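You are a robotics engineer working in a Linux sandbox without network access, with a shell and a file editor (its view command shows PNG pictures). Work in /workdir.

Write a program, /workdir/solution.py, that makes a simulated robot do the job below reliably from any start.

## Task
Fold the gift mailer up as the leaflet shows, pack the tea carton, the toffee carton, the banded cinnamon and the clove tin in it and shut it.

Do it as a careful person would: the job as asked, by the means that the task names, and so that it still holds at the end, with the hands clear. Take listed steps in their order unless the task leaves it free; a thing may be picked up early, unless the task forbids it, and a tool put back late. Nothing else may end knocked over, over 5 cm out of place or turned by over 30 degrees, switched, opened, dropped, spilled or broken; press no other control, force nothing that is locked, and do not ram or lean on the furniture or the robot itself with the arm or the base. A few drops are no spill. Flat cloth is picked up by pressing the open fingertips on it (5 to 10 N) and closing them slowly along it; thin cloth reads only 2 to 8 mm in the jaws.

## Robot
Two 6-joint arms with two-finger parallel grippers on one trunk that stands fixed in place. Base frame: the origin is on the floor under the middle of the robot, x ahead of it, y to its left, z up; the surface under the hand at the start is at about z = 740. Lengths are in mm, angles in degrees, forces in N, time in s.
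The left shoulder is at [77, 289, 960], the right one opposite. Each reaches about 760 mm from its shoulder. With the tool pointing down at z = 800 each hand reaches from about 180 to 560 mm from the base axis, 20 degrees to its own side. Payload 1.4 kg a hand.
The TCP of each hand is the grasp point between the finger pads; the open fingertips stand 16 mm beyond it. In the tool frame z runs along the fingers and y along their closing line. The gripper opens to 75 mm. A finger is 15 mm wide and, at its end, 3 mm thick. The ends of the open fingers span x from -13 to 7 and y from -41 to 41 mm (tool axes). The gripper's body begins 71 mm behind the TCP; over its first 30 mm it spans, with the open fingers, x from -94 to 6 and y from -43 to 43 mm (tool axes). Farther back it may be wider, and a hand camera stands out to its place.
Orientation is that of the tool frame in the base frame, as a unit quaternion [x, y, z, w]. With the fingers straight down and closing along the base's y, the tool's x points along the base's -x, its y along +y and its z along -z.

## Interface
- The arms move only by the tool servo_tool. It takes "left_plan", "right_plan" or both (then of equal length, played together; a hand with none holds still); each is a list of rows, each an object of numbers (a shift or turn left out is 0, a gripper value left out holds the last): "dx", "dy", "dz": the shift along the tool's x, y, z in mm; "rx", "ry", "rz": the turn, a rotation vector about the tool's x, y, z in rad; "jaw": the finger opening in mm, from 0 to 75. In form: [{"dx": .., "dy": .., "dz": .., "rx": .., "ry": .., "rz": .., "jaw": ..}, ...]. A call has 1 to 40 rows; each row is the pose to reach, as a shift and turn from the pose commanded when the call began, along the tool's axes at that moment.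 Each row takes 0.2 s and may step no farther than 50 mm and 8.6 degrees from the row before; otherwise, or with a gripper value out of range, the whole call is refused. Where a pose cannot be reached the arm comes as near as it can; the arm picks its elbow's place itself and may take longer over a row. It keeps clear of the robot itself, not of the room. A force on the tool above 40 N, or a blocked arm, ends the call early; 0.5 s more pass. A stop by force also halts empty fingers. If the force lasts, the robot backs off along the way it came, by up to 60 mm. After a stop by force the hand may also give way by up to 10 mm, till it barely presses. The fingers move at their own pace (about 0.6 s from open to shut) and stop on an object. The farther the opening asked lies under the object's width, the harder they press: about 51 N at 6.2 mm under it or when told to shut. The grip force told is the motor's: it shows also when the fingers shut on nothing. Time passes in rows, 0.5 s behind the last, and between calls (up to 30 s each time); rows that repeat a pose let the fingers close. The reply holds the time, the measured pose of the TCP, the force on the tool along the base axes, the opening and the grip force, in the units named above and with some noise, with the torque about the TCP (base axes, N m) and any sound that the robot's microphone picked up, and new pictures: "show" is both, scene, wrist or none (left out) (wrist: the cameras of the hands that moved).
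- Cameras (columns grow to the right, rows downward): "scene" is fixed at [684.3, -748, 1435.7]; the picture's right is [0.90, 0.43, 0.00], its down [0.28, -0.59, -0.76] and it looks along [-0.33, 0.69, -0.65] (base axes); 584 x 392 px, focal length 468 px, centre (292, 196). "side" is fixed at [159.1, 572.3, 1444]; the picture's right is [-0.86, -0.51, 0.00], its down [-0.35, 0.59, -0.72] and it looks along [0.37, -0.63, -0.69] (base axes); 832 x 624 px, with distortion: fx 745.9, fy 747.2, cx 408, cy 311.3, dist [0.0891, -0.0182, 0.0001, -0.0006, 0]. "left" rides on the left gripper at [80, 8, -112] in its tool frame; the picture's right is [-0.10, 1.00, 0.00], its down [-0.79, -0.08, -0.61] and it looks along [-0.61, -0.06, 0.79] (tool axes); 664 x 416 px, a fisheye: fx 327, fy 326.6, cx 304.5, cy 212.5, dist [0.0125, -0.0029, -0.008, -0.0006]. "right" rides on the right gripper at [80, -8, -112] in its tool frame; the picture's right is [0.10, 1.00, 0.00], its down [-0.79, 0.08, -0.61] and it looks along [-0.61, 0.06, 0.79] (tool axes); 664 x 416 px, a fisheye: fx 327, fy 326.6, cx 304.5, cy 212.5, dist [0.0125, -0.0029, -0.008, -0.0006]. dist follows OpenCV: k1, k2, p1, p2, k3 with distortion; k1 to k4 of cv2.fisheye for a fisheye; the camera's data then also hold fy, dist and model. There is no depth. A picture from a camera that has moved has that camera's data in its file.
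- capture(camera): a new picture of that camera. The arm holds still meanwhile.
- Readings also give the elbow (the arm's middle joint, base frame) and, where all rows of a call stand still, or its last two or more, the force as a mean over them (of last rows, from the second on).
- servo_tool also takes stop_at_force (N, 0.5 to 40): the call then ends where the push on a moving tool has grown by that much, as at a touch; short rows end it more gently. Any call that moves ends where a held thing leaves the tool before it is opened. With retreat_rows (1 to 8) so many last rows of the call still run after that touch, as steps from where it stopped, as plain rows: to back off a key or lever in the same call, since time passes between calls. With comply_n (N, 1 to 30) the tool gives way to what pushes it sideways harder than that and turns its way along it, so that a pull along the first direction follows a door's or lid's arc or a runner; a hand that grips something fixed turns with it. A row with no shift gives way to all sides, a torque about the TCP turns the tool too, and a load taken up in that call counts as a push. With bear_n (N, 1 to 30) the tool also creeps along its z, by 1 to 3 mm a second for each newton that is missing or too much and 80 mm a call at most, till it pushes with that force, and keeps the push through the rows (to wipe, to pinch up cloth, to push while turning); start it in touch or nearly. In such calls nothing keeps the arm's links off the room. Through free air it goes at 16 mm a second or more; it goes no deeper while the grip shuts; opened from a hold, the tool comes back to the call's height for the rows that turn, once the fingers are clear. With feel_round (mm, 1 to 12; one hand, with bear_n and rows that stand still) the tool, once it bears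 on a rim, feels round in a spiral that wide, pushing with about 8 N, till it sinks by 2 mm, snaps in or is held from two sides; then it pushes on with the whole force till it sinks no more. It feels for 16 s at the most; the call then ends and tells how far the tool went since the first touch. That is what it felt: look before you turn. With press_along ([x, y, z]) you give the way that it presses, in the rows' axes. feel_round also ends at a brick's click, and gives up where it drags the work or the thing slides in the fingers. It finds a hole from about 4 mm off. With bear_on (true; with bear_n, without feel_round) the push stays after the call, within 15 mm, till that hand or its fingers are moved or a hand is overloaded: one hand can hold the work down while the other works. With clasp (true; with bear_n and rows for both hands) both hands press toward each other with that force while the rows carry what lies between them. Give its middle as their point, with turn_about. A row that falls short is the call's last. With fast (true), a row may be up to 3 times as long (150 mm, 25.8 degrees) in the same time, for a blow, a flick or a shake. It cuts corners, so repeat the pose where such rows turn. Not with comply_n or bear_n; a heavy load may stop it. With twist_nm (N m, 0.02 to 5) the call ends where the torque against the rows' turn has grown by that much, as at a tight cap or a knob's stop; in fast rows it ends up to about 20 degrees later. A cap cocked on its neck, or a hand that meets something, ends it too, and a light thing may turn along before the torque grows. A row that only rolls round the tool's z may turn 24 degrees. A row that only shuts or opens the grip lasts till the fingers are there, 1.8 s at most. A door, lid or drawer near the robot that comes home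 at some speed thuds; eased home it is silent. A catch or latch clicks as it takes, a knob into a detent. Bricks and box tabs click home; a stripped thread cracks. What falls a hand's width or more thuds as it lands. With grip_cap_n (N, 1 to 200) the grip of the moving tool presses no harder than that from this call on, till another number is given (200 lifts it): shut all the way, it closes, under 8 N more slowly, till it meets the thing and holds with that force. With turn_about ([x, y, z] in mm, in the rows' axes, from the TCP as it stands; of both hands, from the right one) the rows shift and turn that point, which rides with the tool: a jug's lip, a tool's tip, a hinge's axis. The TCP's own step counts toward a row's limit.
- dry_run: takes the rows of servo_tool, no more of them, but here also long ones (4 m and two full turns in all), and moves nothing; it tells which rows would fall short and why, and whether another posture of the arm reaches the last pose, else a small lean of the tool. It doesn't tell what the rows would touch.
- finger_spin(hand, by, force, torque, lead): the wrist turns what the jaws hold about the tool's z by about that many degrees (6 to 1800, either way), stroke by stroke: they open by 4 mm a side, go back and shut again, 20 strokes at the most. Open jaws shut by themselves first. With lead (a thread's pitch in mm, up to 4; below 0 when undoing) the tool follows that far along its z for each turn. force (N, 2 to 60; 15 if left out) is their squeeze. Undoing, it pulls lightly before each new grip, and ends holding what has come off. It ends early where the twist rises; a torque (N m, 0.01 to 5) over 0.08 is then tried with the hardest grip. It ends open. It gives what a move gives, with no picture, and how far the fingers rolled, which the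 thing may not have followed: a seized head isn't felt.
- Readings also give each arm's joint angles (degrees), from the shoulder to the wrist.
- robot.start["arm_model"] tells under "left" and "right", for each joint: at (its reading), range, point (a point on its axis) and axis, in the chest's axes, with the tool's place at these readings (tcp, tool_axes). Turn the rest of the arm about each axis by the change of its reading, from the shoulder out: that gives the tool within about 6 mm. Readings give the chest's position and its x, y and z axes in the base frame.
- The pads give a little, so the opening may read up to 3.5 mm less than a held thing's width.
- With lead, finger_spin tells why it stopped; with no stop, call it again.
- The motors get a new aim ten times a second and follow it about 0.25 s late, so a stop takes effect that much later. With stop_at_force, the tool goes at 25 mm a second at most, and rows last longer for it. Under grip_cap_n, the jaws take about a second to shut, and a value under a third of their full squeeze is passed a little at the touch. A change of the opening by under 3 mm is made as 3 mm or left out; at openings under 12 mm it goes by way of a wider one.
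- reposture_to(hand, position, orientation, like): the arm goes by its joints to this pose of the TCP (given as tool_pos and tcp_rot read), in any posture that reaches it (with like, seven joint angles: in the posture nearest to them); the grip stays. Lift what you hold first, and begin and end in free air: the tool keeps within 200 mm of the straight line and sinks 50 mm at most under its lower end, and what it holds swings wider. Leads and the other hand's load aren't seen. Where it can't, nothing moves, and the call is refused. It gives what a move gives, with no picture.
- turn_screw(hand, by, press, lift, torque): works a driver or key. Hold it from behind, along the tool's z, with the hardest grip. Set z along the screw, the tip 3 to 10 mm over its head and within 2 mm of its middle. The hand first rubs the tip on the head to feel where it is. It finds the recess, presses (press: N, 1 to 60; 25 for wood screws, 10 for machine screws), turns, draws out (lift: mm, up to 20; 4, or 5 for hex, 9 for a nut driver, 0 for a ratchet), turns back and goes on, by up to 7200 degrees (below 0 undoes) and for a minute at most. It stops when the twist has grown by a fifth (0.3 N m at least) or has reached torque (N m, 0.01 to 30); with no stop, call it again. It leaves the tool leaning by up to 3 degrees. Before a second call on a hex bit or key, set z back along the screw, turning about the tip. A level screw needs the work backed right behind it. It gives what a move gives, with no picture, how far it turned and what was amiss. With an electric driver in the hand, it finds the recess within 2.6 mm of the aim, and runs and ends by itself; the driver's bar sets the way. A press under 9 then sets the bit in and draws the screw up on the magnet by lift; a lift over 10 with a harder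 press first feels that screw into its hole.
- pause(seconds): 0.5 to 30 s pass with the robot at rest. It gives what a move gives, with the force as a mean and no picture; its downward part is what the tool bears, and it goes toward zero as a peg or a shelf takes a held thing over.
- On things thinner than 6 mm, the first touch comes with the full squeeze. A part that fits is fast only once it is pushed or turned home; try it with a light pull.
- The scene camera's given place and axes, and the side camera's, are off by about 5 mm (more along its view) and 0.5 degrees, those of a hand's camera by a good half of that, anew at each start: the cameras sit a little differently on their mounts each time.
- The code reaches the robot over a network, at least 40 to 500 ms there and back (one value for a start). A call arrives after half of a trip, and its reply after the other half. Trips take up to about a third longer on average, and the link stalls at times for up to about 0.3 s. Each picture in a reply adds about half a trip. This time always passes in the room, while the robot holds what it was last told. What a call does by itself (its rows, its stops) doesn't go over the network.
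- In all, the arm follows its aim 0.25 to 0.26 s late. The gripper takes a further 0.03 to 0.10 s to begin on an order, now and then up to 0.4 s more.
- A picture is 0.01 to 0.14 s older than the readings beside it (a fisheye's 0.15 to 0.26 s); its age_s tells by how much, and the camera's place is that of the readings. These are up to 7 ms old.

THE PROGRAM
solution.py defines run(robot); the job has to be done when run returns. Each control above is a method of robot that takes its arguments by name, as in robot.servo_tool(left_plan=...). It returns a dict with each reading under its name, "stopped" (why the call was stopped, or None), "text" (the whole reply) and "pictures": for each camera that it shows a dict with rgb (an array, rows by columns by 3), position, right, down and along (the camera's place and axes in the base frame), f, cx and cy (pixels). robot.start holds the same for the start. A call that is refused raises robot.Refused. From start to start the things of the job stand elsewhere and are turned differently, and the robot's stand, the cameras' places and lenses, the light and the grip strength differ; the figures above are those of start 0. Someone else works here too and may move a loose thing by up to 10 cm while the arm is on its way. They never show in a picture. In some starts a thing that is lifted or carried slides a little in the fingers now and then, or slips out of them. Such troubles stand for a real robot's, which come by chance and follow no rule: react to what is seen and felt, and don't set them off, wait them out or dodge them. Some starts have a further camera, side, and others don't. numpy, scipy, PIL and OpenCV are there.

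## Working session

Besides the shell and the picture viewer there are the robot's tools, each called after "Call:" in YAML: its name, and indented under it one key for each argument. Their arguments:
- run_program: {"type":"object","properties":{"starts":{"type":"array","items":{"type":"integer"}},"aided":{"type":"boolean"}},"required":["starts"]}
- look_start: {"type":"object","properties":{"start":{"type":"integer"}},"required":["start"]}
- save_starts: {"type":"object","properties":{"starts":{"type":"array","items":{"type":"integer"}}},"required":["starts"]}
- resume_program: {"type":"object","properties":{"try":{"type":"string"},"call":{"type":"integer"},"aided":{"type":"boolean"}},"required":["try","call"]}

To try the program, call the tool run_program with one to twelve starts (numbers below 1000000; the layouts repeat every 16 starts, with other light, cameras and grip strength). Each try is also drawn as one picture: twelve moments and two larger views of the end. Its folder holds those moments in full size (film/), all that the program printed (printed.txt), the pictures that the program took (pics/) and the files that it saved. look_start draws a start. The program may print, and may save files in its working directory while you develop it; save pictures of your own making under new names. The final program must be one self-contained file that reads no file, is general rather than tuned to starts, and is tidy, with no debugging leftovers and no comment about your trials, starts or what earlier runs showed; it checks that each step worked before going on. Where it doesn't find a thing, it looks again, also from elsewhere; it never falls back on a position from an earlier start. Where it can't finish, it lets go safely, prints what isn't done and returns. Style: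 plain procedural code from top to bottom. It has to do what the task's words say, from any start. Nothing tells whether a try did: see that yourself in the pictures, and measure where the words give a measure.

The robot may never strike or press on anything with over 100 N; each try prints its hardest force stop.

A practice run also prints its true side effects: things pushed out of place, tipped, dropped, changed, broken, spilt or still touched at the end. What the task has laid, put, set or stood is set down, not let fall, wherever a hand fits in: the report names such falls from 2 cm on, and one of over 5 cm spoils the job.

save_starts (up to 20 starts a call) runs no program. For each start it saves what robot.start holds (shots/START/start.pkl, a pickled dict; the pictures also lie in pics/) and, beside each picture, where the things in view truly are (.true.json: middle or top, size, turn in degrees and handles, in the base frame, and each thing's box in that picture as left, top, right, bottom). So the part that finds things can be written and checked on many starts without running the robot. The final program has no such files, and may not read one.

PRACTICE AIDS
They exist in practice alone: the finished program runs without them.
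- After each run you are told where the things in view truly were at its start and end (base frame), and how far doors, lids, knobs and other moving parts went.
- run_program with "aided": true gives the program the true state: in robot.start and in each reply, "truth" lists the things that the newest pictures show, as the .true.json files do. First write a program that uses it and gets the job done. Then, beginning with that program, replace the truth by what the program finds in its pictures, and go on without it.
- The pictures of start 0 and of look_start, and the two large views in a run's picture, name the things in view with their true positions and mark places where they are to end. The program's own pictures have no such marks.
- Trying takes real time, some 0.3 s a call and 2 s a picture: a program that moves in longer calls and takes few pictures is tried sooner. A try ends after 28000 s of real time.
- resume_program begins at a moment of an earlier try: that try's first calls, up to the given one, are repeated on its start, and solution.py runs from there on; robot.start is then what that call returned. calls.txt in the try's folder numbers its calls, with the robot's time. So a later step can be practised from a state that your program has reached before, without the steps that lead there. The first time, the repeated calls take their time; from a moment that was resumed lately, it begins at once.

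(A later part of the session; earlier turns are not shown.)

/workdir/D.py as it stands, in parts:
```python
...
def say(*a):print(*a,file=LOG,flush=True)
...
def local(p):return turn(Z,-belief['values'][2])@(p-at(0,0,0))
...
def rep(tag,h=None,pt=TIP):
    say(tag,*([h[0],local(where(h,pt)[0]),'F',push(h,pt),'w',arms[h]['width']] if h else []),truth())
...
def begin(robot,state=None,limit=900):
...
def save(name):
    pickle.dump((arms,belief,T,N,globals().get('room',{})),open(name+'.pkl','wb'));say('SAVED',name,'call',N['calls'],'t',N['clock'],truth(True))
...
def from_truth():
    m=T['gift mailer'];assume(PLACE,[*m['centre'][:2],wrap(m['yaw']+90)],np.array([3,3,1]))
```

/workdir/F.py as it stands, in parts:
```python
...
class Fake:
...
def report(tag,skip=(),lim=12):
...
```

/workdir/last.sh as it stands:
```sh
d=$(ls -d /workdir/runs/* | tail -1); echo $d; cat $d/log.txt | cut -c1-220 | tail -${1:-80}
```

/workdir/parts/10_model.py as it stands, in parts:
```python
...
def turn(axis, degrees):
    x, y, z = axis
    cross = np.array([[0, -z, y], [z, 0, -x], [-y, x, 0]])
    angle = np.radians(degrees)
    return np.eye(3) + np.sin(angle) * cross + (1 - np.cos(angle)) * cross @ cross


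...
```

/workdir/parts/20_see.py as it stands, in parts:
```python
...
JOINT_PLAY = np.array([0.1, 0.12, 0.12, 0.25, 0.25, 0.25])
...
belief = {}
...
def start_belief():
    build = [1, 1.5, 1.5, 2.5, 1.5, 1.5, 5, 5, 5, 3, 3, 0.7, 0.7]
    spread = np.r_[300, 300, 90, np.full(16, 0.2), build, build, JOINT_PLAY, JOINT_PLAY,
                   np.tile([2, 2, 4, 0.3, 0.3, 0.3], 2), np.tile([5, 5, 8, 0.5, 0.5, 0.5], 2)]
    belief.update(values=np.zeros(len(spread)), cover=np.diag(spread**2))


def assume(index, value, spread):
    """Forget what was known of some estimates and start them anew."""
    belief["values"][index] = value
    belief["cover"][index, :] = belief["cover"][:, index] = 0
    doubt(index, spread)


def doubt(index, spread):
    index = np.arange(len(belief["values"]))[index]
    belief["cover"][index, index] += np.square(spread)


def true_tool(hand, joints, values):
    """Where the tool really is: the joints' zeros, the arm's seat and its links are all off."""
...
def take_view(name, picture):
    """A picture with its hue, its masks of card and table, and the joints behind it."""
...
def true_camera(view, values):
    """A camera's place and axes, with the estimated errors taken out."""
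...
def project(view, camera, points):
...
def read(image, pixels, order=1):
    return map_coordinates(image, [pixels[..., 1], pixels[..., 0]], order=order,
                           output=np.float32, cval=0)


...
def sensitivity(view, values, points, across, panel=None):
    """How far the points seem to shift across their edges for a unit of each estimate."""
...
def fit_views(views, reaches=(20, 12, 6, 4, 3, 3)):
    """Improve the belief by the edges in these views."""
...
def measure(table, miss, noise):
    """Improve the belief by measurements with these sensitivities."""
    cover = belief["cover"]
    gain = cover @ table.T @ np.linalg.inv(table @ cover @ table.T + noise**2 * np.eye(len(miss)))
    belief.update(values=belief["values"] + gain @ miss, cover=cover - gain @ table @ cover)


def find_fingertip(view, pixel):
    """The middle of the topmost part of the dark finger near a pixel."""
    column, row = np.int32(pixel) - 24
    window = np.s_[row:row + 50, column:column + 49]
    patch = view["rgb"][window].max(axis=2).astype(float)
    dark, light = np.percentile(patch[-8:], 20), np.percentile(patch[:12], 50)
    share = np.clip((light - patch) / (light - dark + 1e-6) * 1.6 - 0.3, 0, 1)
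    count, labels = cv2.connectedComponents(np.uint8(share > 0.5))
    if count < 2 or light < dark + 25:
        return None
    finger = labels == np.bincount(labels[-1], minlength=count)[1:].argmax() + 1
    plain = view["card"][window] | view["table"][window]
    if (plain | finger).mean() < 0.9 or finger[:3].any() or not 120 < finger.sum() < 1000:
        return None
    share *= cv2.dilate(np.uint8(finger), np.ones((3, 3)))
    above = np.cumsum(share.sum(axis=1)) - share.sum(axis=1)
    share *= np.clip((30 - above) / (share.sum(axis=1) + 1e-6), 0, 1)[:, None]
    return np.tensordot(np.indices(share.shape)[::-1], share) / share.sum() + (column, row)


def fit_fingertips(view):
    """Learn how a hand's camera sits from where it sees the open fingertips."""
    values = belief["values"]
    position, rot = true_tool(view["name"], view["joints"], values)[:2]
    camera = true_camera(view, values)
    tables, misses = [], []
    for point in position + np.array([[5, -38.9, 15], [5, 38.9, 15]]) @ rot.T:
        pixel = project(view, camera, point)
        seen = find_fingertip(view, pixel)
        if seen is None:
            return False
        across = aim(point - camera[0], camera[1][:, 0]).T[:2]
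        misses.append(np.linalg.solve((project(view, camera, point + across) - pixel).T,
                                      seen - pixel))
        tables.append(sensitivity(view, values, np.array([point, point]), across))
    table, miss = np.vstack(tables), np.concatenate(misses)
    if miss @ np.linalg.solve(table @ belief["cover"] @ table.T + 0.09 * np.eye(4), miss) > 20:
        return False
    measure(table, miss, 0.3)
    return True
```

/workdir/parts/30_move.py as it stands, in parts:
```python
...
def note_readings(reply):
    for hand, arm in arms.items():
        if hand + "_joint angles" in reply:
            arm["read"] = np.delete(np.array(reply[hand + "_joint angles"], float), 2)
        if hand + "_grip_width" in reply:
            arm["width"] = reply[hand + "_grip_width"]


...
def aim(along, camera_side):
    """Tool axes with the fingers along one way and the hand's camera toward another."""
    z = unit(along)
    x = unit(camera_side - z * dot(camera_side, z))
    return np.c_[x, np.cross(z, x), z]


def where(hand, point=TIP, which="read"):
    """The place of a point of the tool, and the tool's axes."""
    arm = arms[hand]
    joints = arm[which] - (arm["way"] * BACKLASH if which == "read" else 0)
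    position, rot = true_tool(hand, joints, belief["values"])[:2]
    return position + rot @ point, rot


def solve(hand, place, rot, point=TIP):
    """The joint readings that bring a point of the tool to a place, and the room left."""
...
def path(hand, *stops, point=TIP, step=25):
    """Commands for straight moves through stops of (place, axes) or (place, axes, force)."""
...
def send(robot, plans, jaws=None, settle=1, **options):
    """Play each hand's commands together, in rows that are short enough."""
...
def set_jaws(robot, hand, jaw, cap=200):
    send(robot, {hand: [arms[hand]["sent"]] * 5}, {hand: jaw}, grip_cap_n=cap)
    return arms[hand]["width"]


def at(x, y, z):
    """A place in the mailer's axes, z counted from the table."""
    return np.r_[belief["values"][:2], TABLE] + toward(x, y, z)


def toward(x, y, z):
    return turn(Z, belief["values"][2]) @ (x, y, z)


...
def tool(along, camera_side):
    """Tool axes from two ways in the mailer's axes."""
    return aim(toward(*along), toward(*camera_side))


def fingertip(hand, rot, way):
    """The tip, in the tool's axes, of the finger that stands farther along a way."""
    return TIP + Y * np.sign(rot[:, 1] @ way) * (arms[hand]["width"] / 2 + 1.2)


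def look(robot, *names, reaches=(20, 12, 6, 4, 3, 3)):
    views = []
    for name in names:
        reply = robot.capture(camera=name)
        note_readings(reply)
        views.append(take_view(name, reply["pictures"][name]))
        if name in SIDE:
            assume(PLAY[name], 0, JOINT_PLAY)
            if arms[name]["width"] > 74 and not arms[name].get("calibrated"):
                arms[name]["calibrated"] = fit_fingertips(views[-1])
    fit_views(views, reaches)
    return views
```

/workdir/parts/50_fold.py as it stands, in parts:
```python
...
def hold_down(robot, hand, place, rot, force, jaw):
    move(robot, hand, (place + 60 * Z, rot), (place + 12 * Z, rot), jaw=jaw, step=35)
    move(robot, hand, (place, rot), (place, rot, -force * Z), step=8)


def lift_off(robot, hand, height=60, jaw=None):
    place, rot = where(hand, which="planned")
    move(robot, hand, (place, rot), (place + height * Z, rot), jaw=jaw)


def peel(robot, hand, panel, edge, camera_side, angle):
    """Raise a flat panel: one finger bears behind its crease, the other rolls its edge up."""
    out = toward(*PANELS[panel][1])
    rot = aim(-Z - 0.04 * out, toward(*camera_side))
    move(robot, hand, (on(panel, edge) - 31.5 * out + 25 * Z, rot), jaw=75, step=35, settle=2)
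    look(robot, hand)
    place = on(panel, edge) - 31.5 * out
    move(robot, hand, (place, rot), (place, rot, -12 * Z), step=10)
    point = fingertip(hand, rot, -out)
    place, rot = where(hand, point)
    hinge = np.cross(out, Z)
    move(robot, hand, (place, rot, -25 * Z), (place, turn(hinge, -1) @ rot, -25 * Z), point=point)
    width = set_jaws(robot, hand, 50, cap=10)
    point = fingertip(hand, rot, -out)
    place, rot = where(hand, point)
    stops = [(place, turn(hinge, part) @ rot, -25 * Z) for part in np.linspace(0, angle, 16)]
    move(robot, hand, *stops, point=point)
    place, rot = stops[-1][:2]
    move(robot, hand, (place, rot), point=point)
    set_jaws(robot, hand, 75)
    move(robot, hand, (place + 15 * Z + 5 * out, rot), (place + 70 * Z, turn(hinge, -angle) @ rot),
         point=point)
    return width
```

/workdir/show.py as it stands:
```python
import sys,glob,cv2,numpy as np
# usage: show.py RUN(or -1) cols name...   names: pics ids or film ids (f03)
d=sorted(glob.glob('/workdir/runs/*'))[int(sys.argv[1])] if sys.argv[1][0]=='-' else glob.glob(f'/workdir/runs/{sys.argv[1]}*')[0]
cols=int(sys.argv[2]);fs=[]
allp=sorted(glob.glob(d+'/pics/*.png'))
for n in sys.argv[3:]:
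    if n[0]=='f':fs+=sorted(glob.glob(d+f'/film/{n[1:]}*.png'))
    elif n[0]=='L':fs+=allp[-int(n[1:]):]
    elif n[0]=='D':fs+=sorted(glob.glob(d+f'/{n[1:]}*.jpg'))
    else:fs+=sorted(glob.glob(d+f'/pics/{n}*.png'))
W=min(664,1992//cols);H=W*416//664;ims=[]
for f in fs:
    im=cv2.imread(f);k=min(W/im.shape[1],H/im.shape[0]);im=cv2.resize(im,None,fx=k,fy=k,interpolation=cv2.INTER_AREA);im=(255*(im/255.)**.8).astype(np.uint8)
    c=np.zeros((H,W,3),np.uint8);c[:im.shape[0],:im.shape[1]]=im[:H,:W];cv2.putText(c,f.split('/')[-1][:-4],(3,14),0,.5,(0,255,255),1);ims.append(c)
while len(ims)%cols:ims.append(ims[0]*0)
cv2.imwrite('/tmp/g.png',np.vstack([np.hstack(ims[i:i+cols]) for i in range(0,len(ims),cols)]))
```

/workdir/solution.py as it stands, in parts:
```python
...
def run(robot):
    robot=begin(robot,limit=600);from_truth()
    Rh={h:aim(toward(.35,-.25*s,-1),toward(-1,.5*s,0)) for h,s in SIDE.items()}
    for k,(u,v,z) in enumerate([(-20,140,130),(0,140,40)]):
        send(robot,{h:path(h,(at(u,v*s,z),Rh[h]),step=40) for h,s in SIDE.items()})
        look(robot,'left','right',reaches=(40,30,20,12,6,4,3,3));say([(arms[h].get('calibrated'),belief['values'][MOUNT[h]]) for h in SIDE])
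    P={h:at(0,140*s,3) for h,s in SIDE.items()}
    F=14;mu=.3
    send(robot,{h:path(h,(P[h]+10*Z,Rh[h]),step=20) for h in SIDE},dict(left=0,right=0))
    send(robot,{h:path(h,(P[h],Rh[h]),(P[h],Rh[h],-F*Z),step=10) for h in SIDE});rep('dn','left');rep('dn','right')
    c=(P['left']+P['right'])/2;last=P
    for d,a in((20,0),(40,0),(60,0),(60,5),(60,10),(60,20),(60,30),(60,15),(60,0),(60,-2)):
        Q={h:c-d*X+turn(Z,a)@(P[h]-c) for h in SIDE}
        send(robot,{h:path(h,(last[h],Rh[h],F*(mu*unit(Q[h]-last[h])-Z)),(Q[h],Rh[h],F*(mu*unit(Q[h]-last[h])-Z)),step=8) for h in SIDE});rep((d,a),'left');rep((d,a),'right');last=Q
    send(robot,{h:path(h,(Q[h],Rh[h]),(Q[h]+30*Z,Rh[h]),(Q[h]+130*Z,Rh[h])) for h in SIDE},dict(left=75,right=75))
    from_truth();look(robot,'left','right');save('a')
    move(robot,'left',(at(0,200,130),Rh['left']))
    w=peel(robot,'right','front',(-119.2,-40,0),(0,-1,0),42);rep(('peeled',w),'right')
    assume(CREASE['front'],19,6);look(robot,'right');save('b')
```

```bash
cd /workdir; python3 - <<'E'
s=open('parts/50_fold.py').read()
s=s.replace("def peel(robot, hand, panel, edge, camera_side, angle):","def peel(robot, hand, panel, edge, rot, angle):")
s=s.replace("    rot = aim(-Z - 0.04 * out, toward(*camera_side))\n","    hinge = np.cross(out, Z)\n    rot = turn(hinge, -2) @ rot\n")
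s=s.replace("    place, rot = where(hand, point)\n    hinge = np.cross(out, Z)\n","    place, rot = where(hand, point)\n")
open('parts/50_fold.py','w').write(s)
s=open('solution.py').read()
s=s.replace("(-119.2,-40,0),(0,-1,0),42)","(-119.2,-45,0),tool((0,.45,-1),(0,-1,0)),44)")
open('solution.py','w').write(s)
s=open('D.py').read()
s+='''
_move=move
def move(robot,hand,*a,**k):
    _move(robot,hand,*a,**k)
    if N.get('verbose',1):rep('   mv '+str(local(a[-1][0])),hand,k.get('point',TIP))
'''
open('D.py','w').write(s)
s=open('F.py').read()
s=s.replace("REC=[]","REC=[];N['verbose']=0")
open('F.py','w').write(s)
E
```

```text
(no output)
```

Call:
run_program:
  starts: [4]
  aided: true

```text
start 4: the program crashed; ended at 20 s after 15 calls; force stops 0; side effects: gift right side is still touched; gift left side is still touched; picture: runs/019_start4/film.png
truly, at the start (base frame, mm): gift mailer middle [456.0, -7.0, 741.0], turned -88.0 degrees; tea carton middle [565.0, 373.0, 750.0], turned 68.0 degrees; gift mailer inside top [460.0, -7.0, 743.0], turned -88.0 degrees; toffee carton middle [311.0, 275.0, 749.0], turned 109.0 degrees; banded cinnamon middle [339.0, -291.0, 749.0], turned 128.0 degrees; clove tin middle [448.0, -308.0, 749.0], turned 89.0 degrees; gift mailer left front ear middle [364.0, 114.0, 741.0], turned to -0.0 degrees (shut 90.0, open 0.0); gift mailer left inner wall middle [447.0, 197.0, 741.0], turned to 0.0 degrees (shut 90.0, open 0.0); gift mailer left wall top middle [449.0, 163.0, 741.0], turned to 0.0 degrees (shut 90.0, open 0.0); gift mailer right front ear middle [375.0, -135.0, 741.0], turned to -0.0 degrees (shut 90.0, open 0.0); gift mailer left outer wall middle [450.0, 128.0, 741.0], turned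 to -0.0 degrees (shut 90.0, open 0.0); gift mailer front wall middle [368.0, -11.0, 741.0], turned to 0.0 degrees (shut 90.0, open 0.0); gift mailer right outer wall middle [462.0, -142.0, 741.0], turned to -0.0 degrees (shut 90.0, open 0.0); gift mailer right wall top middle [463.0, -176.0, 741.0], turned to 0.0 degrees (shut 90.0, open 0.0); gift mailer right inner wall middle [465.0, -211.0, 741.0], turned to 0.0 degrees (shut 90.0, open 0.0); gift mailer left back ear middle [537.0, 122.0, 741.0], turned to 0.0 degrees (shut 90.0, open 0.0)
truly, at the end (base frame, mm): gift mailer middle [401.0, -4.0, 741.0], turned -77.0 degrees; tea carton middle [565.0, 373.0, 750.0], turned 68.0 degrees; gift mailer inside top [404.0, -4.0, 743.0], turned -77.0 degrees; toffee carton middle [311.0, 275.0, 749.0], turned 109.0 degrees; banded cinnamon middle [339.0, -291.0, 749.0], turned 128.0 degrees; clove tin middle [448.0, -308.0, 749.0], turned 89.0 degrees; gift mailer right outer wall middle [431.0, -136.0, 741.0], turned to -0.1 degrees (shut 90.0, open 0.0); gift mailer left outer wall middle [370.0, 127.0, 741.0], turned to -0.0 degrees (shut 90.0, open 0.0); gift mailer right wall top middle [439.0, -170.0, 741.0], turned to 0.9 degrees (shut 90.0, open 0.0); gift mailer left wall top middle [362.0, 161.0, 742.0], turned to 1.0 degrees (shut 90.0, open 0.0); gift mailer right inner wall middle [447.0, -203.0, 742.0], turned to -0.0 degrees (shut 90.0, open 0.0); gift mailer left inner wall middle [354.0, 194.0, 742.0], turned to -0.0 degrees (shut 90.0, open 0.0); gift mailer left front ear middle [288.0, 98.0, 742.0], turned to 0.1 degrees (shut 90.0, open 0.0); gift mailer right front ear middle [345.0, -146.0, 742.0], turned to 0.1 degrees (shut 90.0, open 0.0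); gift mailer right back ear middle [513.0, -106.0, 742.0], turned to 0.0 degrees (shut 90.0, open 0.0); gift mailer left back ear middle [457.0, 137.0, 742.0], turned to 0.0 degrees (shut 90.0, open 0.0)
truly, parts that move: gift mailer left front ear turns from 90 (shut) to 0 (open) degrees: -0 at the start, -0 to 0.1 on the way, 0.1 at the end; gift mailer left inner wall turns from 90 (shut) to 0 (open) degrees: 0 at the start, 0 to 0 on the way, -0 at the end; gift mailer left wall top turns from 90 (shut) to 0 (open) degrees: 0 at the start, 0 to 1 on the way, 1 at the end; gift mailer right front ear turns from 90 (shut) to 0 (open) degrees: -0 at the start, -0 to 0.1 on the way, 0.1 at the end; gift mailer left outer wall turns from 90 (shut) to 0 (open) degrees: -0 at the start, -0.1 to -0 on the way, -0 at the end; gift mailer front wall turns from 90 (shut) to 0 (open) degrees: 0 at the start, 0 to 0 on the way, 0 at the end; gift mailer right outer wall turns from 90 (shut) to 0 (open) degrees: -0 at the start, -0.1 to -0 on the way, -0.1 at the end; gift mailer right wall top turns from 90 (shut) to 0 (open) degrees: 0 at the start, 0 to 0.9 on the way, 0.9 at the end
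Traceback (most recent call last):
  File "solution.py", line 16, in run
    send(robot,{h:path(h,(last[h],Rh[h],F*(mu*unit(Q[h]-last[h])-Z)),(Q[h],Rh[h],F*(mu*unit(Q[h]-last[h])-Z)),step=8) for h in SIDE});rep((d,a),'left');rep((d,a),'right');last=Q
    ~~~~^^^^^^^^^^^^^^^^^^^^^^^^^^^^^^^^^^^^^^^^^^^^^^^^^^^^^^^^^^^^^^^^^^^^^^^^^^^^^^^^^^^^^^^^^^^^^^^^^^^^^^^^^^^^^^^^^^^^^^^^^^^^^
  File "/workdir/parts/30_move.py", line 127, in send
    raise Trouble(f"a move ended early ({reply['stopped'] or 'out of reach'})")
D.Trouble: a move ended early (out of reach)
```

```bash
cd /workdir; ./last.sh 60
```

```text
/workdir/runs/019_start4
  fit ['1le', '2ri'] 764 0.3 [456 -7 2][457.8  -7.5   2.1]
[(True, array([ 0.5, -1.4,  5.1, -0.1,  0. , -0.1])), (False, array([-0. , -0. , -0.4, -0. , -0. ,  0. ]))]
  fit ['3le', '4ri'] 745 0.4 [456 -7 2][458.2  -7.7   2. ]
[(True, array([ 0.5, -1.4,  5.1, -0.1,  0. , -0.1])), (False, array([-0. ,  0.2, -0.9, -0. , -0. ,  0. ]))]
dn l [ -2.8 141.4   6.7] F [  0.9  -0.7 -16.8] w 0.0 [456 -7 2]
dn r [  -2.2 -141.2    8. ] F [  1.3   0.9 -17.7] w 0.0 [456 -7 2]
(20, 0) l [-11.3 142.5   4.1] F [ -6.    0.4 -10.7] w 0.0 [454 -7 3]
(20, 0) r [ -11.3 -140.3    5.7] F [ -4.9   0.2 -13.4] w 0.0 [454 -7 3]
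(40, 0) l [-29.9 142.9   4.3] F [ -5.9   0.2 -11.2] w 0.0 [437 -7 3]
(40, 0) r [ -28.3 -139.9    6.1] F [ -5.2   0.2 -13.1] w 0.0 [437 -7 3]
(60, 0) l [-49.1 144.5   3.8] F [ -6.2   0.4 -10.3] w 0.0 [419 -8 3]
(60, 0) r [ -48.3 -140.2    5.6] F [ -5.5   0.4 -12.5] w 0.0 [419 -8 3]
(60, 5) l [-59.5 144.4   3.7] F [ -6.3  -0.2 -10.4] w 0.0 [415 -7 4]
(60, 5) r [ -40.4 -140.4    8.2] F [  4.6   1.2 -16.9] w 0.0 [415 -7 4]
(60, 10) l [-71.  144.5   3.7] F [ -6.4  -0.8 -10.3] w 0.0 [411 -6 7]
(60, 10) r [ -38.7 -139.     7.6] F [  5.8   1.8 -18.9] w 0.0 [411 -6 7]
(60, 20) l [-94.3 141.7   4. ] F [ -6.8  -2.1 -10. ] w 0.0 [403 -5 11]
(60, 20) r [ -34. -137.    7.] F [  7.4   2.8 -21.8] w 0.0 [403 -5 11]
!! servo_tool None clock: 20.1 left_tool_pos: [344.0, 135.4, 753.1] left_tcp_rot: [0.189, 0.963, -0.033, 0.189] left_force: [8.8, 3.6, 9.7] left_moment: [-0.01, -0.21, -0.03] left_grip_width: 0.0 left_grasp_force: 44.2 l
```

```bash
cd /workdir; cat > /tmp/t1.py <<'E'
import sys,pickle,os;sys.path.insert(0,'/workdir');os.chdir('/tmp')
from D import *
for k in (1,2,3,4):
    v,st=pickle.load(open(f'/workdir/runs/019_start4/v00{k}.pk','rb'));b,a,_=pickle.loads(st);belief.update(b);arms.update(a)
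    v=take_view(v['name'],v);h=v['name'];val=belief['values']
    p,R=true_tool(h,v['joints'],val)[:2];cam=true_camera(v,val)
    for pt in p+np.array([[5,-38.9,15],[5,38.9,15]])@R.T:
        px=project(v,cam,pt);c=np.int32(px)-24;w=np.s_[c[1]:c[1]+50,c[0]:c[0]+49]
        print(h,px,find_fingertip(v,px),(v['card'][w]|v['table'][w]).mean(),(v['rgb'][w].max(2)<100).mean(),np.sqrt(np.diag(belief['cover'])[MOUNT[h]]),arms[h]['width'])
E
python3 /tmp/t1.py
```

```text
left [217.  182.3] [217.  182.1] 0.8093877551020409 0.2089795918367347 [0.8 0.7 0.8 0.3 0.3 0.2] 75.0
left [389.9 168. ] [389.9 168.1] 0.7751020408163265 0.25551020408163266 [0.8 0.7 0.8 0.3 0.3 0.2] 75.0
right [218.6 172.5] [232.5 156.8] 0.6130612244897959 0.42857142857142855 [2.  2.  4.  0.3 0.3 0.3] 75.0
right [387.6 186.2] [392.3 173.7] 0.653469387755102 0.35877551020408166 [2.  2.  4.  0.3 0.3 0.3] 75.0
left [216.1 183.5] [217.1 182.1] 0.8228571428571428 0.216734693877551 [0.8 0.7 0.8 0.3 0.3 0.2] 75.0
left [389.4 169.2] [389.8 167.2] 0.7624489795918368 0.2595918367346939 [0.8 0.7 0.8 0.3 0.3 0.2] 75.0
right [218.2 172.1] None 0.5771428571428572 0.48367346938775513 [2.  2.  3.7 0.3 0.3 0.3] 75.0
right [386.7 185.6] [392.3 173.7] 0.6955102040816327 0.336734693877551 [2.  2.  3.7 0.3 0.3 0.3] 75.0
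```

```bash
cd /workdir; python3 - <<'E'
s=open('parts/20_see.py').read()
s=s.replace('''    column, row = np.int32(pixel) - 24
    window = np.s_[row:row + 50, column:column + 49]''','''    column, row = np.int32(pixel) - (28, 32)
    window = np.s_[row:row + 58, column:column + 57]''')
s=s.replace("not 120 < finger.sum() < 1000","not 120 < finger.sum() < 1600")
s=s.replace("np.tile([2, 2, 4, 0.3, 0.3, 0.3], 2)","np.tile([2.5, 2.5, 4, 0.35, 0.35, 0.35], 2)")
s=s.replace("miss) > 20:","miss) > 30:")
open('parts/20_see.py','w').write(s)
s=open('solution.py').read()
s=s.replace("((20,0),(40,0),(60,0),(60,5),(60,10),(60,20),(60,30),(60,15),(60,0),(60,-2))","((90,0),)").replace("F=14;mu=.3","F=12;mu=.45")
open('solution.py','w').write(s)
E
```

```text
(no output)
```

Call:
run_program:
  starts: [4]
  aided: true

```text
start 4: the program ran to its end; ended at 44 s after 23 calls; force stops 0; side effects: none; picture: runs/020_start4/film.png
truly, at the start (base frame, mm): gift mailer middle [456.0, -7.0, 741.0], turned -88.0 degrees; tea carton middle [565.0, 373.0, 750.0], turned 68.0 degrees; gift mailer inside top [460.0, -7.0, 743.0], turned -88.0 degrees; toffee carton middle [311.0, 275.0, 749.0], turned 109.0 degrees; banded cinnamon middle [339.0, -291.0, 749.0], turned 128.0 degrees; clove tin middle [448.0, -308.0, 749.0], turned 89.0 degrees; gift mailer left front ear middle [364.0, 114.0, 741.0], turned to -0.0 degrees (shut 90.0, open 0.0); gift mailer left inner wall middle [447.0, 197.0, 741.0], turned to 0.0 degrees (shut 90.0, open 0.0); gift mailer left wall top middle [449.0, 163.0, 741.0], turned to 0.0 degrees (shut 90.0, open 0.0); gift mailer right front ear middle [375.0, -135.0, 741.0], turned to -0.0 degrees (shut 90.0, open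 0.0); gift mailer left outer wall middle [450.0, 128.0, 741.0], turned to -0.0 degrees (shut 90.0, open 0.0); gift mailer front wall middle [368.0, -11.0, 741.0], turned to 0.0 degrees (shut 90.0, open 0.0); gift mailer right outer wall middle [462.0, -142.0, 741.0], turned to -0.0 degrees (shut 90.0, open 0.0); gift mailer right wall top middle [463.0, -176.0, 741.0], turned to 0.0 degrees (shut 90.0, open 0.0); gift mailer right inner wall middle [465.0, -211.0, 741.0], turned to 0.0 degrees (shut 90.0, open 0.0); gift mailer left back ear middle [537.0, 122.0, 741.0], turned to 0.0 degrees (shut 90.0, open 0.0)
truly, at the end (base frame, mm): gift mailer middle [372.0, -12.0, 742.0], turned -90.0 degrees; tea carton middle [565.0, 373.0, 750.0], turned 68.0 degrees; gift mailer inside top [376.0, -12.0, 743.0], turned -90.0 degrees; toffee carton middle [311.0, 275.0, 749.0], turned 109.0 degrees; banded cinnamon middle [339.0, -291.0, 749.0], turned 128.0 degrees; clove tin middle [448.0, -308.0, 749.0], turned 89.0 degrees; gift mailer right front ear middle [287.0, -137.0, 752.0], turned to 0.0 degrees (shut 90.0, open 0.0); gift mailer front wall middle [286.0, -13.0, 752.0], turned to 20.1 degrees (shut 90.0, open 0.0); gift mailer left inner wall middle [371.0, 192.0, 742.0], turned to -0.0 degrees (shut 90.0, open 0.0); gift mailer right outer wall middle [372.0, -147.0, 742.0], turned to 0.0 degrees (shut 90.0, open 0.0); gift mailer left wall top middle [371.0, 157.0, 742.0], turned to 0.4 degrees (shut 90.0, open 0.0); gift mailer left outer wall middle [371.0, 123.0, 742.0], turned to 0.1 degrees (shut 90.0, open 0.0); gift mailer right wall top middle [372.0, -182.0, 742.0], turned to 0.7 degrees (shut 90.0, open 0.0); gift mailer left front ear middle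 [287.0, 112.0, 752.0], turned to 0.1 degrees (shut 90.0, open 0.0); gift mailer right inner wall middle [372.0, -216.0, 742.0], turned to -0.0 degrees (shut 90.0, open 0.0); gift mailer left back ear middle [458.0, 113.0, 742.0], turned to 0.1 degrees (shut 90.0, open 0.0)
truly, parts that move: gift mailer left front ear turns from 90 (shut) to 0 (open) degrees: -0 at the start, -0 to 0.1 on the way, 0.1 at the end; gift mailer left inner wall turns from 90 (shut) to 0 (open) degrees: 0 at the start, 0 to 0 on the way, -0 at the end; gift mailer left wall top turns from 90 (shut) to 0 (open) degrees: 0 at the start, 0 to 0.7 on the way, 0.4 at the end; gift mailer right front ear turns from 90 (shut) to 0 (open) degrees: -0 at the start, -0 to -0 on the way, 0 at the end; gift mailer left outer wall turns from 90 (shut) to 0 (open) degrees: -0 at the start, -0.1 to 0.4 on the way, 0.1 at the end; gift mailer front wall turns from 90 (shut) to 0 (open) degrees: 0 at the start, 0 to 44.3 on the way, 20.1 at the end; gift mailer right outer wall turns from 90 (shut) to 0 (open) degrees: -0 at the start, -0.1 to 0.1 on the way, 0 at the end; gift mailer right wall top turns from 90 (shut) to 0 (open) degrees: 0 at the start, 0 to 0.8 on the way, 0.7 at the end
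```

```bash
cd /workdir; ./last.sh 60
```

```text
/workdir/runs/020_start4
  fit ['1le', '2ri'] 768 0.3 [456 -7 2][457.6  -8.2   2.2]
[(True, array([ 0.6, -1.5,  5. , -0.1,  0. , -0.2])), (True, array([ -4.5,   6.8, -11. ,  -0.3,  -0.2,  -0.7]))]
  fit ['3le', '4ri'] 761 0.38 [456 -7 2][457.7  -8.3   2.1]
[(True, array([ 0.7, -1.6,  5. , -0.1,  0. , -0.2])), (True, array([ -4.6,   6.8, -11. ,  -0.3,  -0.2,  -0.7]))]
dn l [ -2.6 141.6   6.7] F [  1.   -0.7 -15.1] w 0.0 [456 -7 2]
dn r [  -6.4 -142.3   -3.2] F [ -0.5  -0.1 -10. ] w 0.0 [456 -7 2]
(90, 0) l [-87.6 144.9   3.9] F [ -6.1   0.1 -10.5] w 0.0 [377 -11 0]
(90, 0) r [-105.3 -143.6   -3.7] F [ -4.9   0.5 -10. ] w 0.0 [377 -11 0]
  fit ['5le', '6ri'] 865 0.29 [379 -9 1][381.1  -9.7   0.5]
SAVED a call 12 t 15.1 [379 -9 1][381.1  -9.7   0.5]
   mv [  0. 200. 130.] l [ -2.3 202.8 129.9] F [ 0.2 -0.3 -0.5] w 75.0 [379 -9 1]
   mv [-87.7 -45.   26.4] r [-89.5 -45.8  24.4] F [-0.2 -0.3  1.2] w 75.0 [379 -9 1]
  fit ['7ri'] 252 0.37 [379 -9 1][382.   -9.5   0.2]
   mv [-87.7 -44.8   1.4] r [-91.9 -50.4  -3.5] F [  0.    0.3 -11.2] w 74.9 [379 -9 1]
   mv [-53.3 -50.2  -2.8] r [-59.3 -53.7  -5.4] F [  0.5  -0.3 -24.8] w 74.5 [379 -9 1]
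   mv [-69.9 -54.8  -6. ] r [-60.8 -52.   -5.7] F [ -1.    0.7 -26.1] w 59.4 [376 -10 0] front=44
   mv [-69.9 -54.8  -6. ] r [-64.5 -50.8  -0.4] F [-1.7  0.2 -3.3] w 56.7 [376 -10 0] front=44
   mv [-69.9 -54.8  64. ] r [-69.6 -54.3  64.7] F [ 0.2 -0.2 -0. ] w 74.6 [372 -12 0] front=20
('peeled', 61.2) r [-101.4  -54.3   64.7] F [ 0.2 -0.2 -0.2] w 74.6 [372 -12 0] front=20
  fit ['8ri'] 241 0.72 [372 -12 0][381.8  -9.6   0.3] front=20/19
SAVED b call 23 t 43.8 [372 -12 0][381.8  -9.6   0.3] front=20/19
```

```bash
cd /workdir; cat > /tmp/t1.py <<'E'
import sys,pickle,os;sys.path.insert(0,'/workdir');os.chdir('/tmp')
from D import *
o=[]
for k in (2,4,6,7):
    v,st=pickle.load(open(f'/workdir/runs/020_start4/v00{k}.pk','rb'));b,a,_=pickle.loads(st);start_belief();arms.update(a)
    v=take_view(v['name'],v);h=v['name'];val=belief['values']
    p,R=true_tool(h,v['joints'],val)[:2];cam=true_camera(v,val)
    for pt in p+np.array([[5,-38.9,15],[5,38.9,15]])@R.T:
        px=project(v,cam,pt);c=np.int32(px)-32;se=find_fingertip(v,px);print(px,se)
        im=cv2.resize(v['rgb'][c[1]:c[1]+64,c[0]:c[0]+64,::-1].copy(),None,fx=3,fy=3,interpolation=cv2.INTER_NEAREST)
        cv2.circle(im,tuple(np.int32((px-c+.5)*3)),2,(0,0,255),-1)
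        if se is not None:cv2.circle(im,tuple(np.int32((se-c+.5)*3)),2,(0,255,0),-1)
        o.append(im)
cv2.imwrite('/tmp/g.png',np.hstack(o))
E
python3 /tmp/t1.py
```

```text
[219.2 172.4] [237.2 156.6]
[388.1 186.1] [392.3 173.8]
[219.1 172.4] [223.  157.9]
[388.  186.3] [392.3 173.7]
[218.  173.6] [222.5 159.1]
[387.2 187.5] [392.3 173.7]
[218.6 171.5] [222.8 158.6]
[388.  185.3] None
```

View /tmp/g.png

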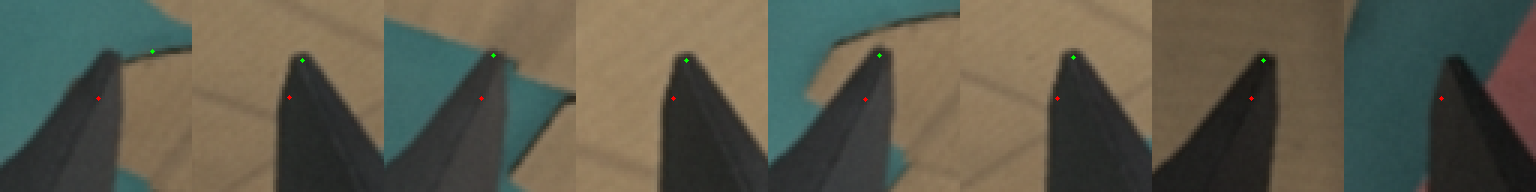

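```bash
cd /workdir; python3 - <<'E'
s=open('parts/20_see.py').read()
i=s.index("def find_fingertip")
s=s[:i]+'''def find_fingertip(brightness, pixel):
    """The middle of the topmost part of the dark finger near a pixel."""
    column, row = np.int32(pixel) - (28, 32)
    patch = brightness[row:row + 58, column:column + 57].astype(float)
    dark, light = np.percentile(patch[-8:], 10), np.percentile(patch[:24], 25)
    share = np.clip((light - patch) / (light - dark + 1e-6) * 2 - 0.5, 0, 1)
    solid = cv2.morphologyEx(np.uint8(share > 0.5), cv2.MORPH_OPEN, np.ones((3, 3)))
    count, labels = cv2.connectedComponents(solid)
    if count < 2 or light < dark + 25:
        return None
    finger = labels == np.bincount(labels[-1], minlength=count)[1:].argmax() + 1
    if finger[:3].any() or not 120 < finger.sum() < 1600:
        return None
    share *= cv2.dilate(np.uint8(finger), np.ones((5, 5)))
    above = np.cumsum(share.sum(axis=1)) - share.sum(axis=1)
    share *= np.clip((30 - above) / (share.sum(axis=1) + 1e-6), 0, 1)[:, None]
    return np.tensordot(np.indices(share.shape)[::-1], share) / share.sum() + (column, row)


def fit_fingertips(views):
    """Learn how a hand's camera sits from the open fingertips, which are dark in all its views."""
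    view, values = views[-1], belief["values"]
    brightness = np.max([view["rgb"] for view in views], axis=(0, 3))
    position, rot = true_tool(view["name"], view["joints"], values)[:2]
    camera = true_camera(view, values)
    tables, misses = [], []
    for point in position + np.array([[5, -38.9, 15], [5, 38.9, 15]]) @ rot.T:
        pixel = project(view, camera, point)
        seen = find_fingertip(brightness, pixel)
        if seen is None:
            return False
        across = aim(point - camera[0], camera[1][:, 0]).T[:2]
        misses.append(np.linalg.solve((project(view, camera, point + across) - pixel).T,
                                      seen - pixel))
        tables.append(sensitivity(view, values, np.array([point, point]), across))
    measure(np.vstack(tables), np.concatenate(misses), 0.3)
    return True
'''
open('parts/20_see.py','w').write(s)
s=open('parts/30_move.py').read()
i=s.index("def look(")
s=s[:i]+'''def photograph(robot, name):
    reply = robot.capture(camera=name)
    note_readings(reply)
    return take_view(name, reply["pictures"][name])


def look(robot, *names, reaches=(20, 12, 6, 4, 3, 3)):
    views = [photograph(robot, name) for name in names]
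    for name in set(names) & set(SIDE):
        assume(PLAY[name], 0, JOINT_PLAY)
    fit_views(views, reaches)
    return views
'''
open('parts/30_move.py','w').write(s)
E
cat >> parts/50_fold.py <<'E'


def break_back_crease(robot):
    """Hold the back wall down and tip the base up by its front wall."""
    hold_down(robot, "left", at(80, 75, CARD), tool((0.3, -0.5, -1), (-1, 0.6, 0)), 16, 0)
    rot = tool((0.65, 0.25, -1), (0, -1, 0))
    point = fingertip("right", rot, toward(-1, 0, 0))
    move(robot, "right", (at(-150, -45, 60), rot), (at(-135, -45, 7), rot), (at(-101, -45, 7), rot),
         point=point, jaw=75)
    grip = where("right", which="planned")[0]
    width = set_jaws(robot, "right", 0, cap=30)
    return width
E
cat > /tmp/t2.py <<'E'
import sys;sys.path.insert(0,'/workdir')
from F import *
for x in(350,390,425):
    r=Fake(x,0,0,front=20)
    break_back_crease(r);report(f'bb{x}')
E
python3 /tmp/t2.py
```

```text
bb350 l n=19 room 26(J4) apart 281
bb350 r n=30 room 22(J4) apart 113 | front finger -1@24 | plate body -3@22
bb390 l n=20 room 25(J4) apart 294
bb390 r n=30 room 22(J4) apart 113 | front finger -1@24
bb425 l n=21 room 24(J4) apart 310
bb425 r n=30 room 22(J4) apart 113 | front finger -1@24
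```

```bash
cd /workdir; python3 - <<'E'
s=open('parts/50_fold.py').read()
i=s.index("def break_back_crease")
s=s[:i]+'''def break_back_crease(robot):
    """Hold the back wall down and tip the base up by its front wall."""
    hold_down(robot, "left", at(80, 75, CARD), tool((0.3, -0.5, -1), (-1, 0.6, 0)), 16, 0)
    rot = tool((0.6, 0.25, -1), (0, -1, 0))
    rot = aim(rot[:, 2], np.cross(rot[:, 2], toward(-1, 0, 0.6)) * -1)
    grip = on("front", (-91, -45, 0), "front", 59)
    move(robot, "right", (grip + toward(-35, 0, 50), rot), (grip + toward(-28, 0, -2), rot),
         (grip, rot), jaw=75, step=15)
    width = set_jaws(robot, "right", 0, cap=30)
    hinge, axis = at(56.5, 0, CARD / 2), toward(0, 1, 0)
    stops = []
    for tip in np.linspace(0, 65, 14):
        place = on("front", (-91, -45, 0), "front", 59 - 0.4 * tip)
        stops.append((hinge + turn(axis, tip) @ (place - hinge), turn(axis, 0.6 * tip) @ rot))
    move(robot, "right", *stops)
    move(robot, "right", *stops[::-1])
    set_jaws(robot, "right", 75)
    move(robot, "right", (grip + toward(-28, 0, 0), rot), (grip + toward(-35, 0, 60), rot))
    return width
'''
s=s.replace('''    rot = tool((0.6, 0.25, -1), (0, -1, 0))
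    rot = aim(rot[:, 2], np.cross(rot[:, 2], toward(-1, 0, 0.6)) * -1)
''','''    rot = turn(toward(0, 1, 0), -31) @ tool((0, 0.25, -1), (0, -1, 0))
''')
open('parts/50_fold.py','w').write(s)
E
python3 /tmp/t2.py
cat > solution.py <<'E'
import sys; sys.path.insert(0,'/workdir')
from D import *
def run(robot):
    robot=begin(robot,limit=600);from_truth()
    Rh={h:aim(toward(.35,-.25*s,-1),toward(-1,.5*s,0)) for h,s in SIDE.items()}
    V={h:[take_view(h,robot.start['pictures'][h])] for h in SIDE}
    for k,(u,v,z) in enumerate([(-20,140,130),(0,140,40)]):
        send(robot,{h:path(h,(at(u,v*s,z),Rh[h]),step=40) for h,s in SIDE.items()})
        for w in look(robot,'left','right',reaches=(40,30,20,12,6,4,3,3)):V[w['name']].append(w)
    say([(fit_fingertips(V[h]),belief['values'][MOUNT[h]]) for h in SIDE])
    P={h:at(0,140*s,3) for h,s in SIDE.items()}
    F=12;mu=.45
    send(robot,{h:path(h,(P[h]+10*Z,Rh[h]),step=20) for h in SIDE},dict(left=0,right=0))
    send(robot,{h:path(h,(P[h],Rh[h]),(P[h],Rh[h],-F*Z),step=10) for h in SIDE});rep('dn','left');rep('dn','right')
    Q={h:P[h]-80*X for h in SIDE}
    send(robot,{h:path(h,(P[h],Rh[h],F*(-mu*X-Z)),(Q[h],Rh[h],F*(-mu*X-Z)),step=8) for h in SIDE})
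    send(robot,{h:path(h,(Q[h],Rh[h]),(Q[h]+30*Z,Rh[h]),(Q[h]+130*Z,Rh[h])) for h in SIDE},dict(left=75,right=75))
    from_truth();look(robot,'left','right');save('a')
    move(robot,'left',(at(0,200,130),Rh['left']))
    w=peel(robot,'right','front',(-119.2,-45,0),tool((0,.45,-1),(0,-1,0)),44);rep(('peeled',w),'right')
    doubt(PLACE,(8,8,3));assume(CREASE['front'],19,6);look(robot,'right');save('b')
    w=break_back_crease(robot);rep(('tipped',w),'right');lift_off(robot,'left',100,75)
    doubt(PLACE,(8,8,3));assume(CREASE['front'],28,6);assume(CREASE['back'],28,10);look(robot,'right','left','scene');save('c')
E
```

```text
bb350 l n=19 room 26(J4) apart 281
bb350 r n=69 room 22(J4) apart 84 | front finger 3@59 | plate arm 4@23
bb390 l n=20 room 25(J4) apart 294
bb390 r n=69 room 18(J4) apart 83 | front finger 3@59
bb425 l n=21 room 24(J4) apart 310
bb425 r n=69 room 10(J4) apart 83 | front finger 3@59
```

Call:
run_program:
  starts: [4]
  aided: true

```text
start 4: the program ran to its end; ended at 73 s after 35 calls; force stops 0; side effects: none; picture: runs/021_start4/film.png
truly, at the start (base frame, mm): gift mailer middle [456.0, -7.0, 741.0], turned -88.0 degrees; tea carton middle [565.0, 373.0, 750.0], turned 68.0 degrees; gift mailer inside top [460.0, -7.0, 743.0], turned -88.0 degrees; toffee carton middle [311.0, 275.0, 749.0], turned 109.0 degrees; banded cinnamon middle [339.0, -291.0, 749.0], turned 128.0 degrees; clove tin middle [448.0, -308.0, 749.0], turned 89.0 degrees; gift mailer left front ear middle [364.0, 114.0, 741.0], turned to -0.0 degrees (shut 90.0, open 0.0); gift mailer left inner wall middle [447.0, 197.0, 741.0], turned to 0.0 degrees (shut 90.0, open 0.0); gift mailer left wall top middle [449.0, 163.0, 741.0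], turned to 0.0 degrees (shut 90.0, open 0.0); gift mailer right front ear middle [375.0, -135.0, 741.0], turned to -0.0 degrees (shut 90.0, open 0.0); gift mailer left outer wall middle [450.0, 128.0, 741.0], turned to -0.0 degrees (shut 90.0, open 0.0); gift mailer front wall middle [368.0, -11.0, 741.0], turned to 0.0 degrees (shut 90.0, open 0.0); gift mailer right outer wall middle [462.0, -142.0, 741.0], turned to -0.0 degrees (shut 90.0, open 0.0); gift mailer right wall top middle [463.0, -176.0, 741.0], turned to 0.0 degrees (shut 90.0, open 0.0); gift mailer right inner wall middle [465.0, -211.0, 741.0], turned to 0.0 degrees (shut 90.0, open 0.0); gift mailer left back ear middle [537.0, 122.0, 741.0], turned to 0.0 degrees (shut 90.0, open 0.0)
truly, at the end (base frame, mm): gift mailer middle [395.0, -7.0, 748.0], turned -87.0 degrees; tea carton middle [565.0, 373.0, 750.0], turned 68.0 degrees; gift mailer inside top [399.0, -7.0, 749.0], turned -87.0 degrees; toffee carton middle [311.0, 275.0, 749.0], turned 109.0 degrees; banded cinnamon middle [339.0, -291.0, 749.0], turned 128.0 degrees; clove tin middle [448.0, -308.0, 749.0], turned 89.0 degrees; gift mailer front wall middle [314.0, -11.0, 774.0], turned to 30.9 degrees (shut 90.0, open 0.0); gift mailer right front ear middle [322.0, -136.0, 774.0], turned to 0.1 degrees (shut 90.0, open 0.0); gift mailer left back ear middle [474.0, 123.0, 742.0], turned to 1.4 degrees (shut 90.0, open 0.0); gift mailer back wall middle [482.0, -2.0, 742.0], turned to 6.9 degrees (shut 90.0, open 0.0); gift mailer left outer wall middle [388.0, 128.0, 749.0], turned to 1.1 degrees (shut 90.0, open 0.0); gift mailer left wall top middle [386.0, 163.0, 750.0], turned to 0.4 degrees (shut 90.0, open 0.0); gift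 mailer left lid wing middle [563.0, 117.0, 742.0], turned to 1.4 degrees (shut 90.0, open 0.0); gift mailer left front ear middle [308.0, 114.0, 773.0], turned to -0.1 degrees (shut 90.0, open 0.0); gift mailer lid middle [569.0, 2.0, 742.0], turned to -0.0 degrees (shut 90.0, open 0.0); gift mailer right outer wall middle [402.0, -142.0, 749.0], turned to 0.6 degrees (shut 90.0, open 0.0)
truly, parts that move: gift mailer left front ear turns from 90 (shut) to 0 (open) degrees: -0 at the start, -0.1 to 0.3 on the way, -0.1 at the end; gift mailer left inner wall turns from 90 (shut) to 0 (open) degrees: 0 at the start, 0 to 0 on the way, -0 at the end; gift mailer left wall top turns from 90 (shut) to 0 (open) degrees: 0 at the start, 0 to 0.8 on the way, 0.4 at the end; gift mailer right front ear turns from 90 (shut) to 0 (open) degrees: -0 at the start, -0 to 0.1 on the way, 0.1 at the end; gift mailer left outer wall turns from 90 (shut) to 0 (open) degrees: -0 at the start, -0.1 to 2.3 on the way, 1.1 at the end; gift mailer front wall turns from 90 (shut) to 0 (open) degrees: 0 at the start, 0 to 63.1 on the way, 30.9 at the end; gift mailer right outer wall turns from 90 (shut) to 0 (open) degrees: -0 at the start, -0 to 1 on the way, 0.6 at the end; gift mailer right wall top turns from 90 (shut) to 0 (open) degrees: 0 at the start, 0 to 1 on the way, 0.8 at the end
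```

```bash
cd /workdir; ./last.sh 60; python3 show.py -1 3 Do009 Do010 Do011 f08 f09 f10
```

```text
/workdir/runs/021_start4
  fit ['1le', '2ri'] 762 0.29 [456 -7 2][457.4  -7.2   2.2]
  fit ['3le', '4ri'] 755 0.39 [456 -7 2][457.5  -7.3   2.2]
[(True, array([ 0.1, -0.8,  4.8, -0.2, -0. ,  0. ])), (True, array([-1.7,  4.7,  1. , -0.3, -0.1,  0. ]))]
dn l [ -0.1 138.6   6.7] F [  0.6  -0.4 -14.3] w 0.0 [456 -7 2]
dn r [  -1.1 -141.3    4.6] F [  0.4   0.4 -13.3] w 0.0 [456 -7 2]
  fit ['5le', '6ri'] 853 0.3 [391 -11 3][393.6 -11.6   2.9]
SAVED a call 12 t 15.4 [391 -11 3][393.6 -11.6   2.9]
   mv [ -0. 200. 130.] l [  2.3 201.3 130.9] F [-0.4 -0.2  0.4] w 75.0 [391 -11 3]
   mv [-87.7 -45.   26.4] r [-90.5 -46.9  24.2] F [ 0.1  0.6 -0.3] w 75.0 [391 -11 3]
  fit ['7ri'] 253 0.34 [391 -11 3][393.2 -11.4   2.9]
   mv [-87.7 -45.    1.4] r [-88.2 -46.5   3.6] F [  0.5   1.7 -16.3] w 74.9 [391 -11 3]
   mv [-49.5 -46.6   4.9] r [-56.3 -51.7   1.6] F [  0.4  -0.1 -25.1] w 74.3 [391 -12 3]
   mv [-62.1 -51.7   1.4] r [-55.2 -49.    2. ] F [ -1.4   0.8 -27.6] w 58.9 [389 -13 3] front=44
   mv [-62.1 -51.7   1.4] r [-59.2 -49.5   6.3] F [-1.4  0.1 -3.2] w 51.4 [390 -13 3] front=20
   mv [-62.1 -51.7  71.4] r [-60.7 -50.8  73.5] F [ 0.5  0.1 -1.5] w 75.0 [389 -13 3] front=16
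('peeled', 65.5) r [-94.6 -50.1  72.9] F [ 0.3  0.2 -1.7] w 75.0 [389 -13 3] front=16
  fit ['8ri'] 329 0.4 [389 -13 3][390.4 -12.8   3.1] front=16/16
SAVED b call 23 t 44.9 [389 -13 3][390.4 -12.8   3.1] front=16/16
   mv [80.  75.  14.8] l [79.1 74.2 12.4] F [-0.2  0.1  0.6] w 0.0 [389 -13 3] front=16
   mv [80.  75.   2.8] l [77.6 76.   7.4] F [  0.7  -1.3 -18.3] w 0.0 [389 -14 3] front=16
   mv [-74.3 -45.   31. ] r [-77.  -47.3  27.4] F [0.1 0.2 0.2] w 75.0 [389 -14 3] front=17
   mv [ 13.5 -45.  138. ] r [ -9.6 -49.7 117.5] F [2.9 1.1 9.1] w 2.7 [411 -16 7 t40] front=63 back=39 lbe=2 lw=2 lo=2
   mv [-74.3 -45.   31. ] r [-72.  -48.   32.7] F [ 0.9  0.9 -1.6] w 2.7 [391 -15 4] front=58
   mv [-109.3  -45.    91. ] r [-108.8  -42.8   92.3] F [ 0.7  0.1 -1.1] w 74.9 [392 -15 4 t6] front=31 back=6
('tipped', 2.7) r [-108.8  -42.8   92.3] F [ 0.7  0.1 -1.1] w 74.9 [392 -15 4 t6] front=31 back=6
   mv [ 80.   75.  102.8] l [ 74.5  69.2 101.5] F [0.9 1.2 0. ] w 75.0 [395 -7 3 t7] front=31 back=7
  fit ['9ri', '10le', '11sc'] 1239 0.38 [395 -7 3 t7][398.6  -4.8   3. ] front=31/42 back=7/-0
SAVED c call 35 t 72.8 [395 -7 3 t7][398.6  -4.8   3. ] front=31/42 back=7/-0
```

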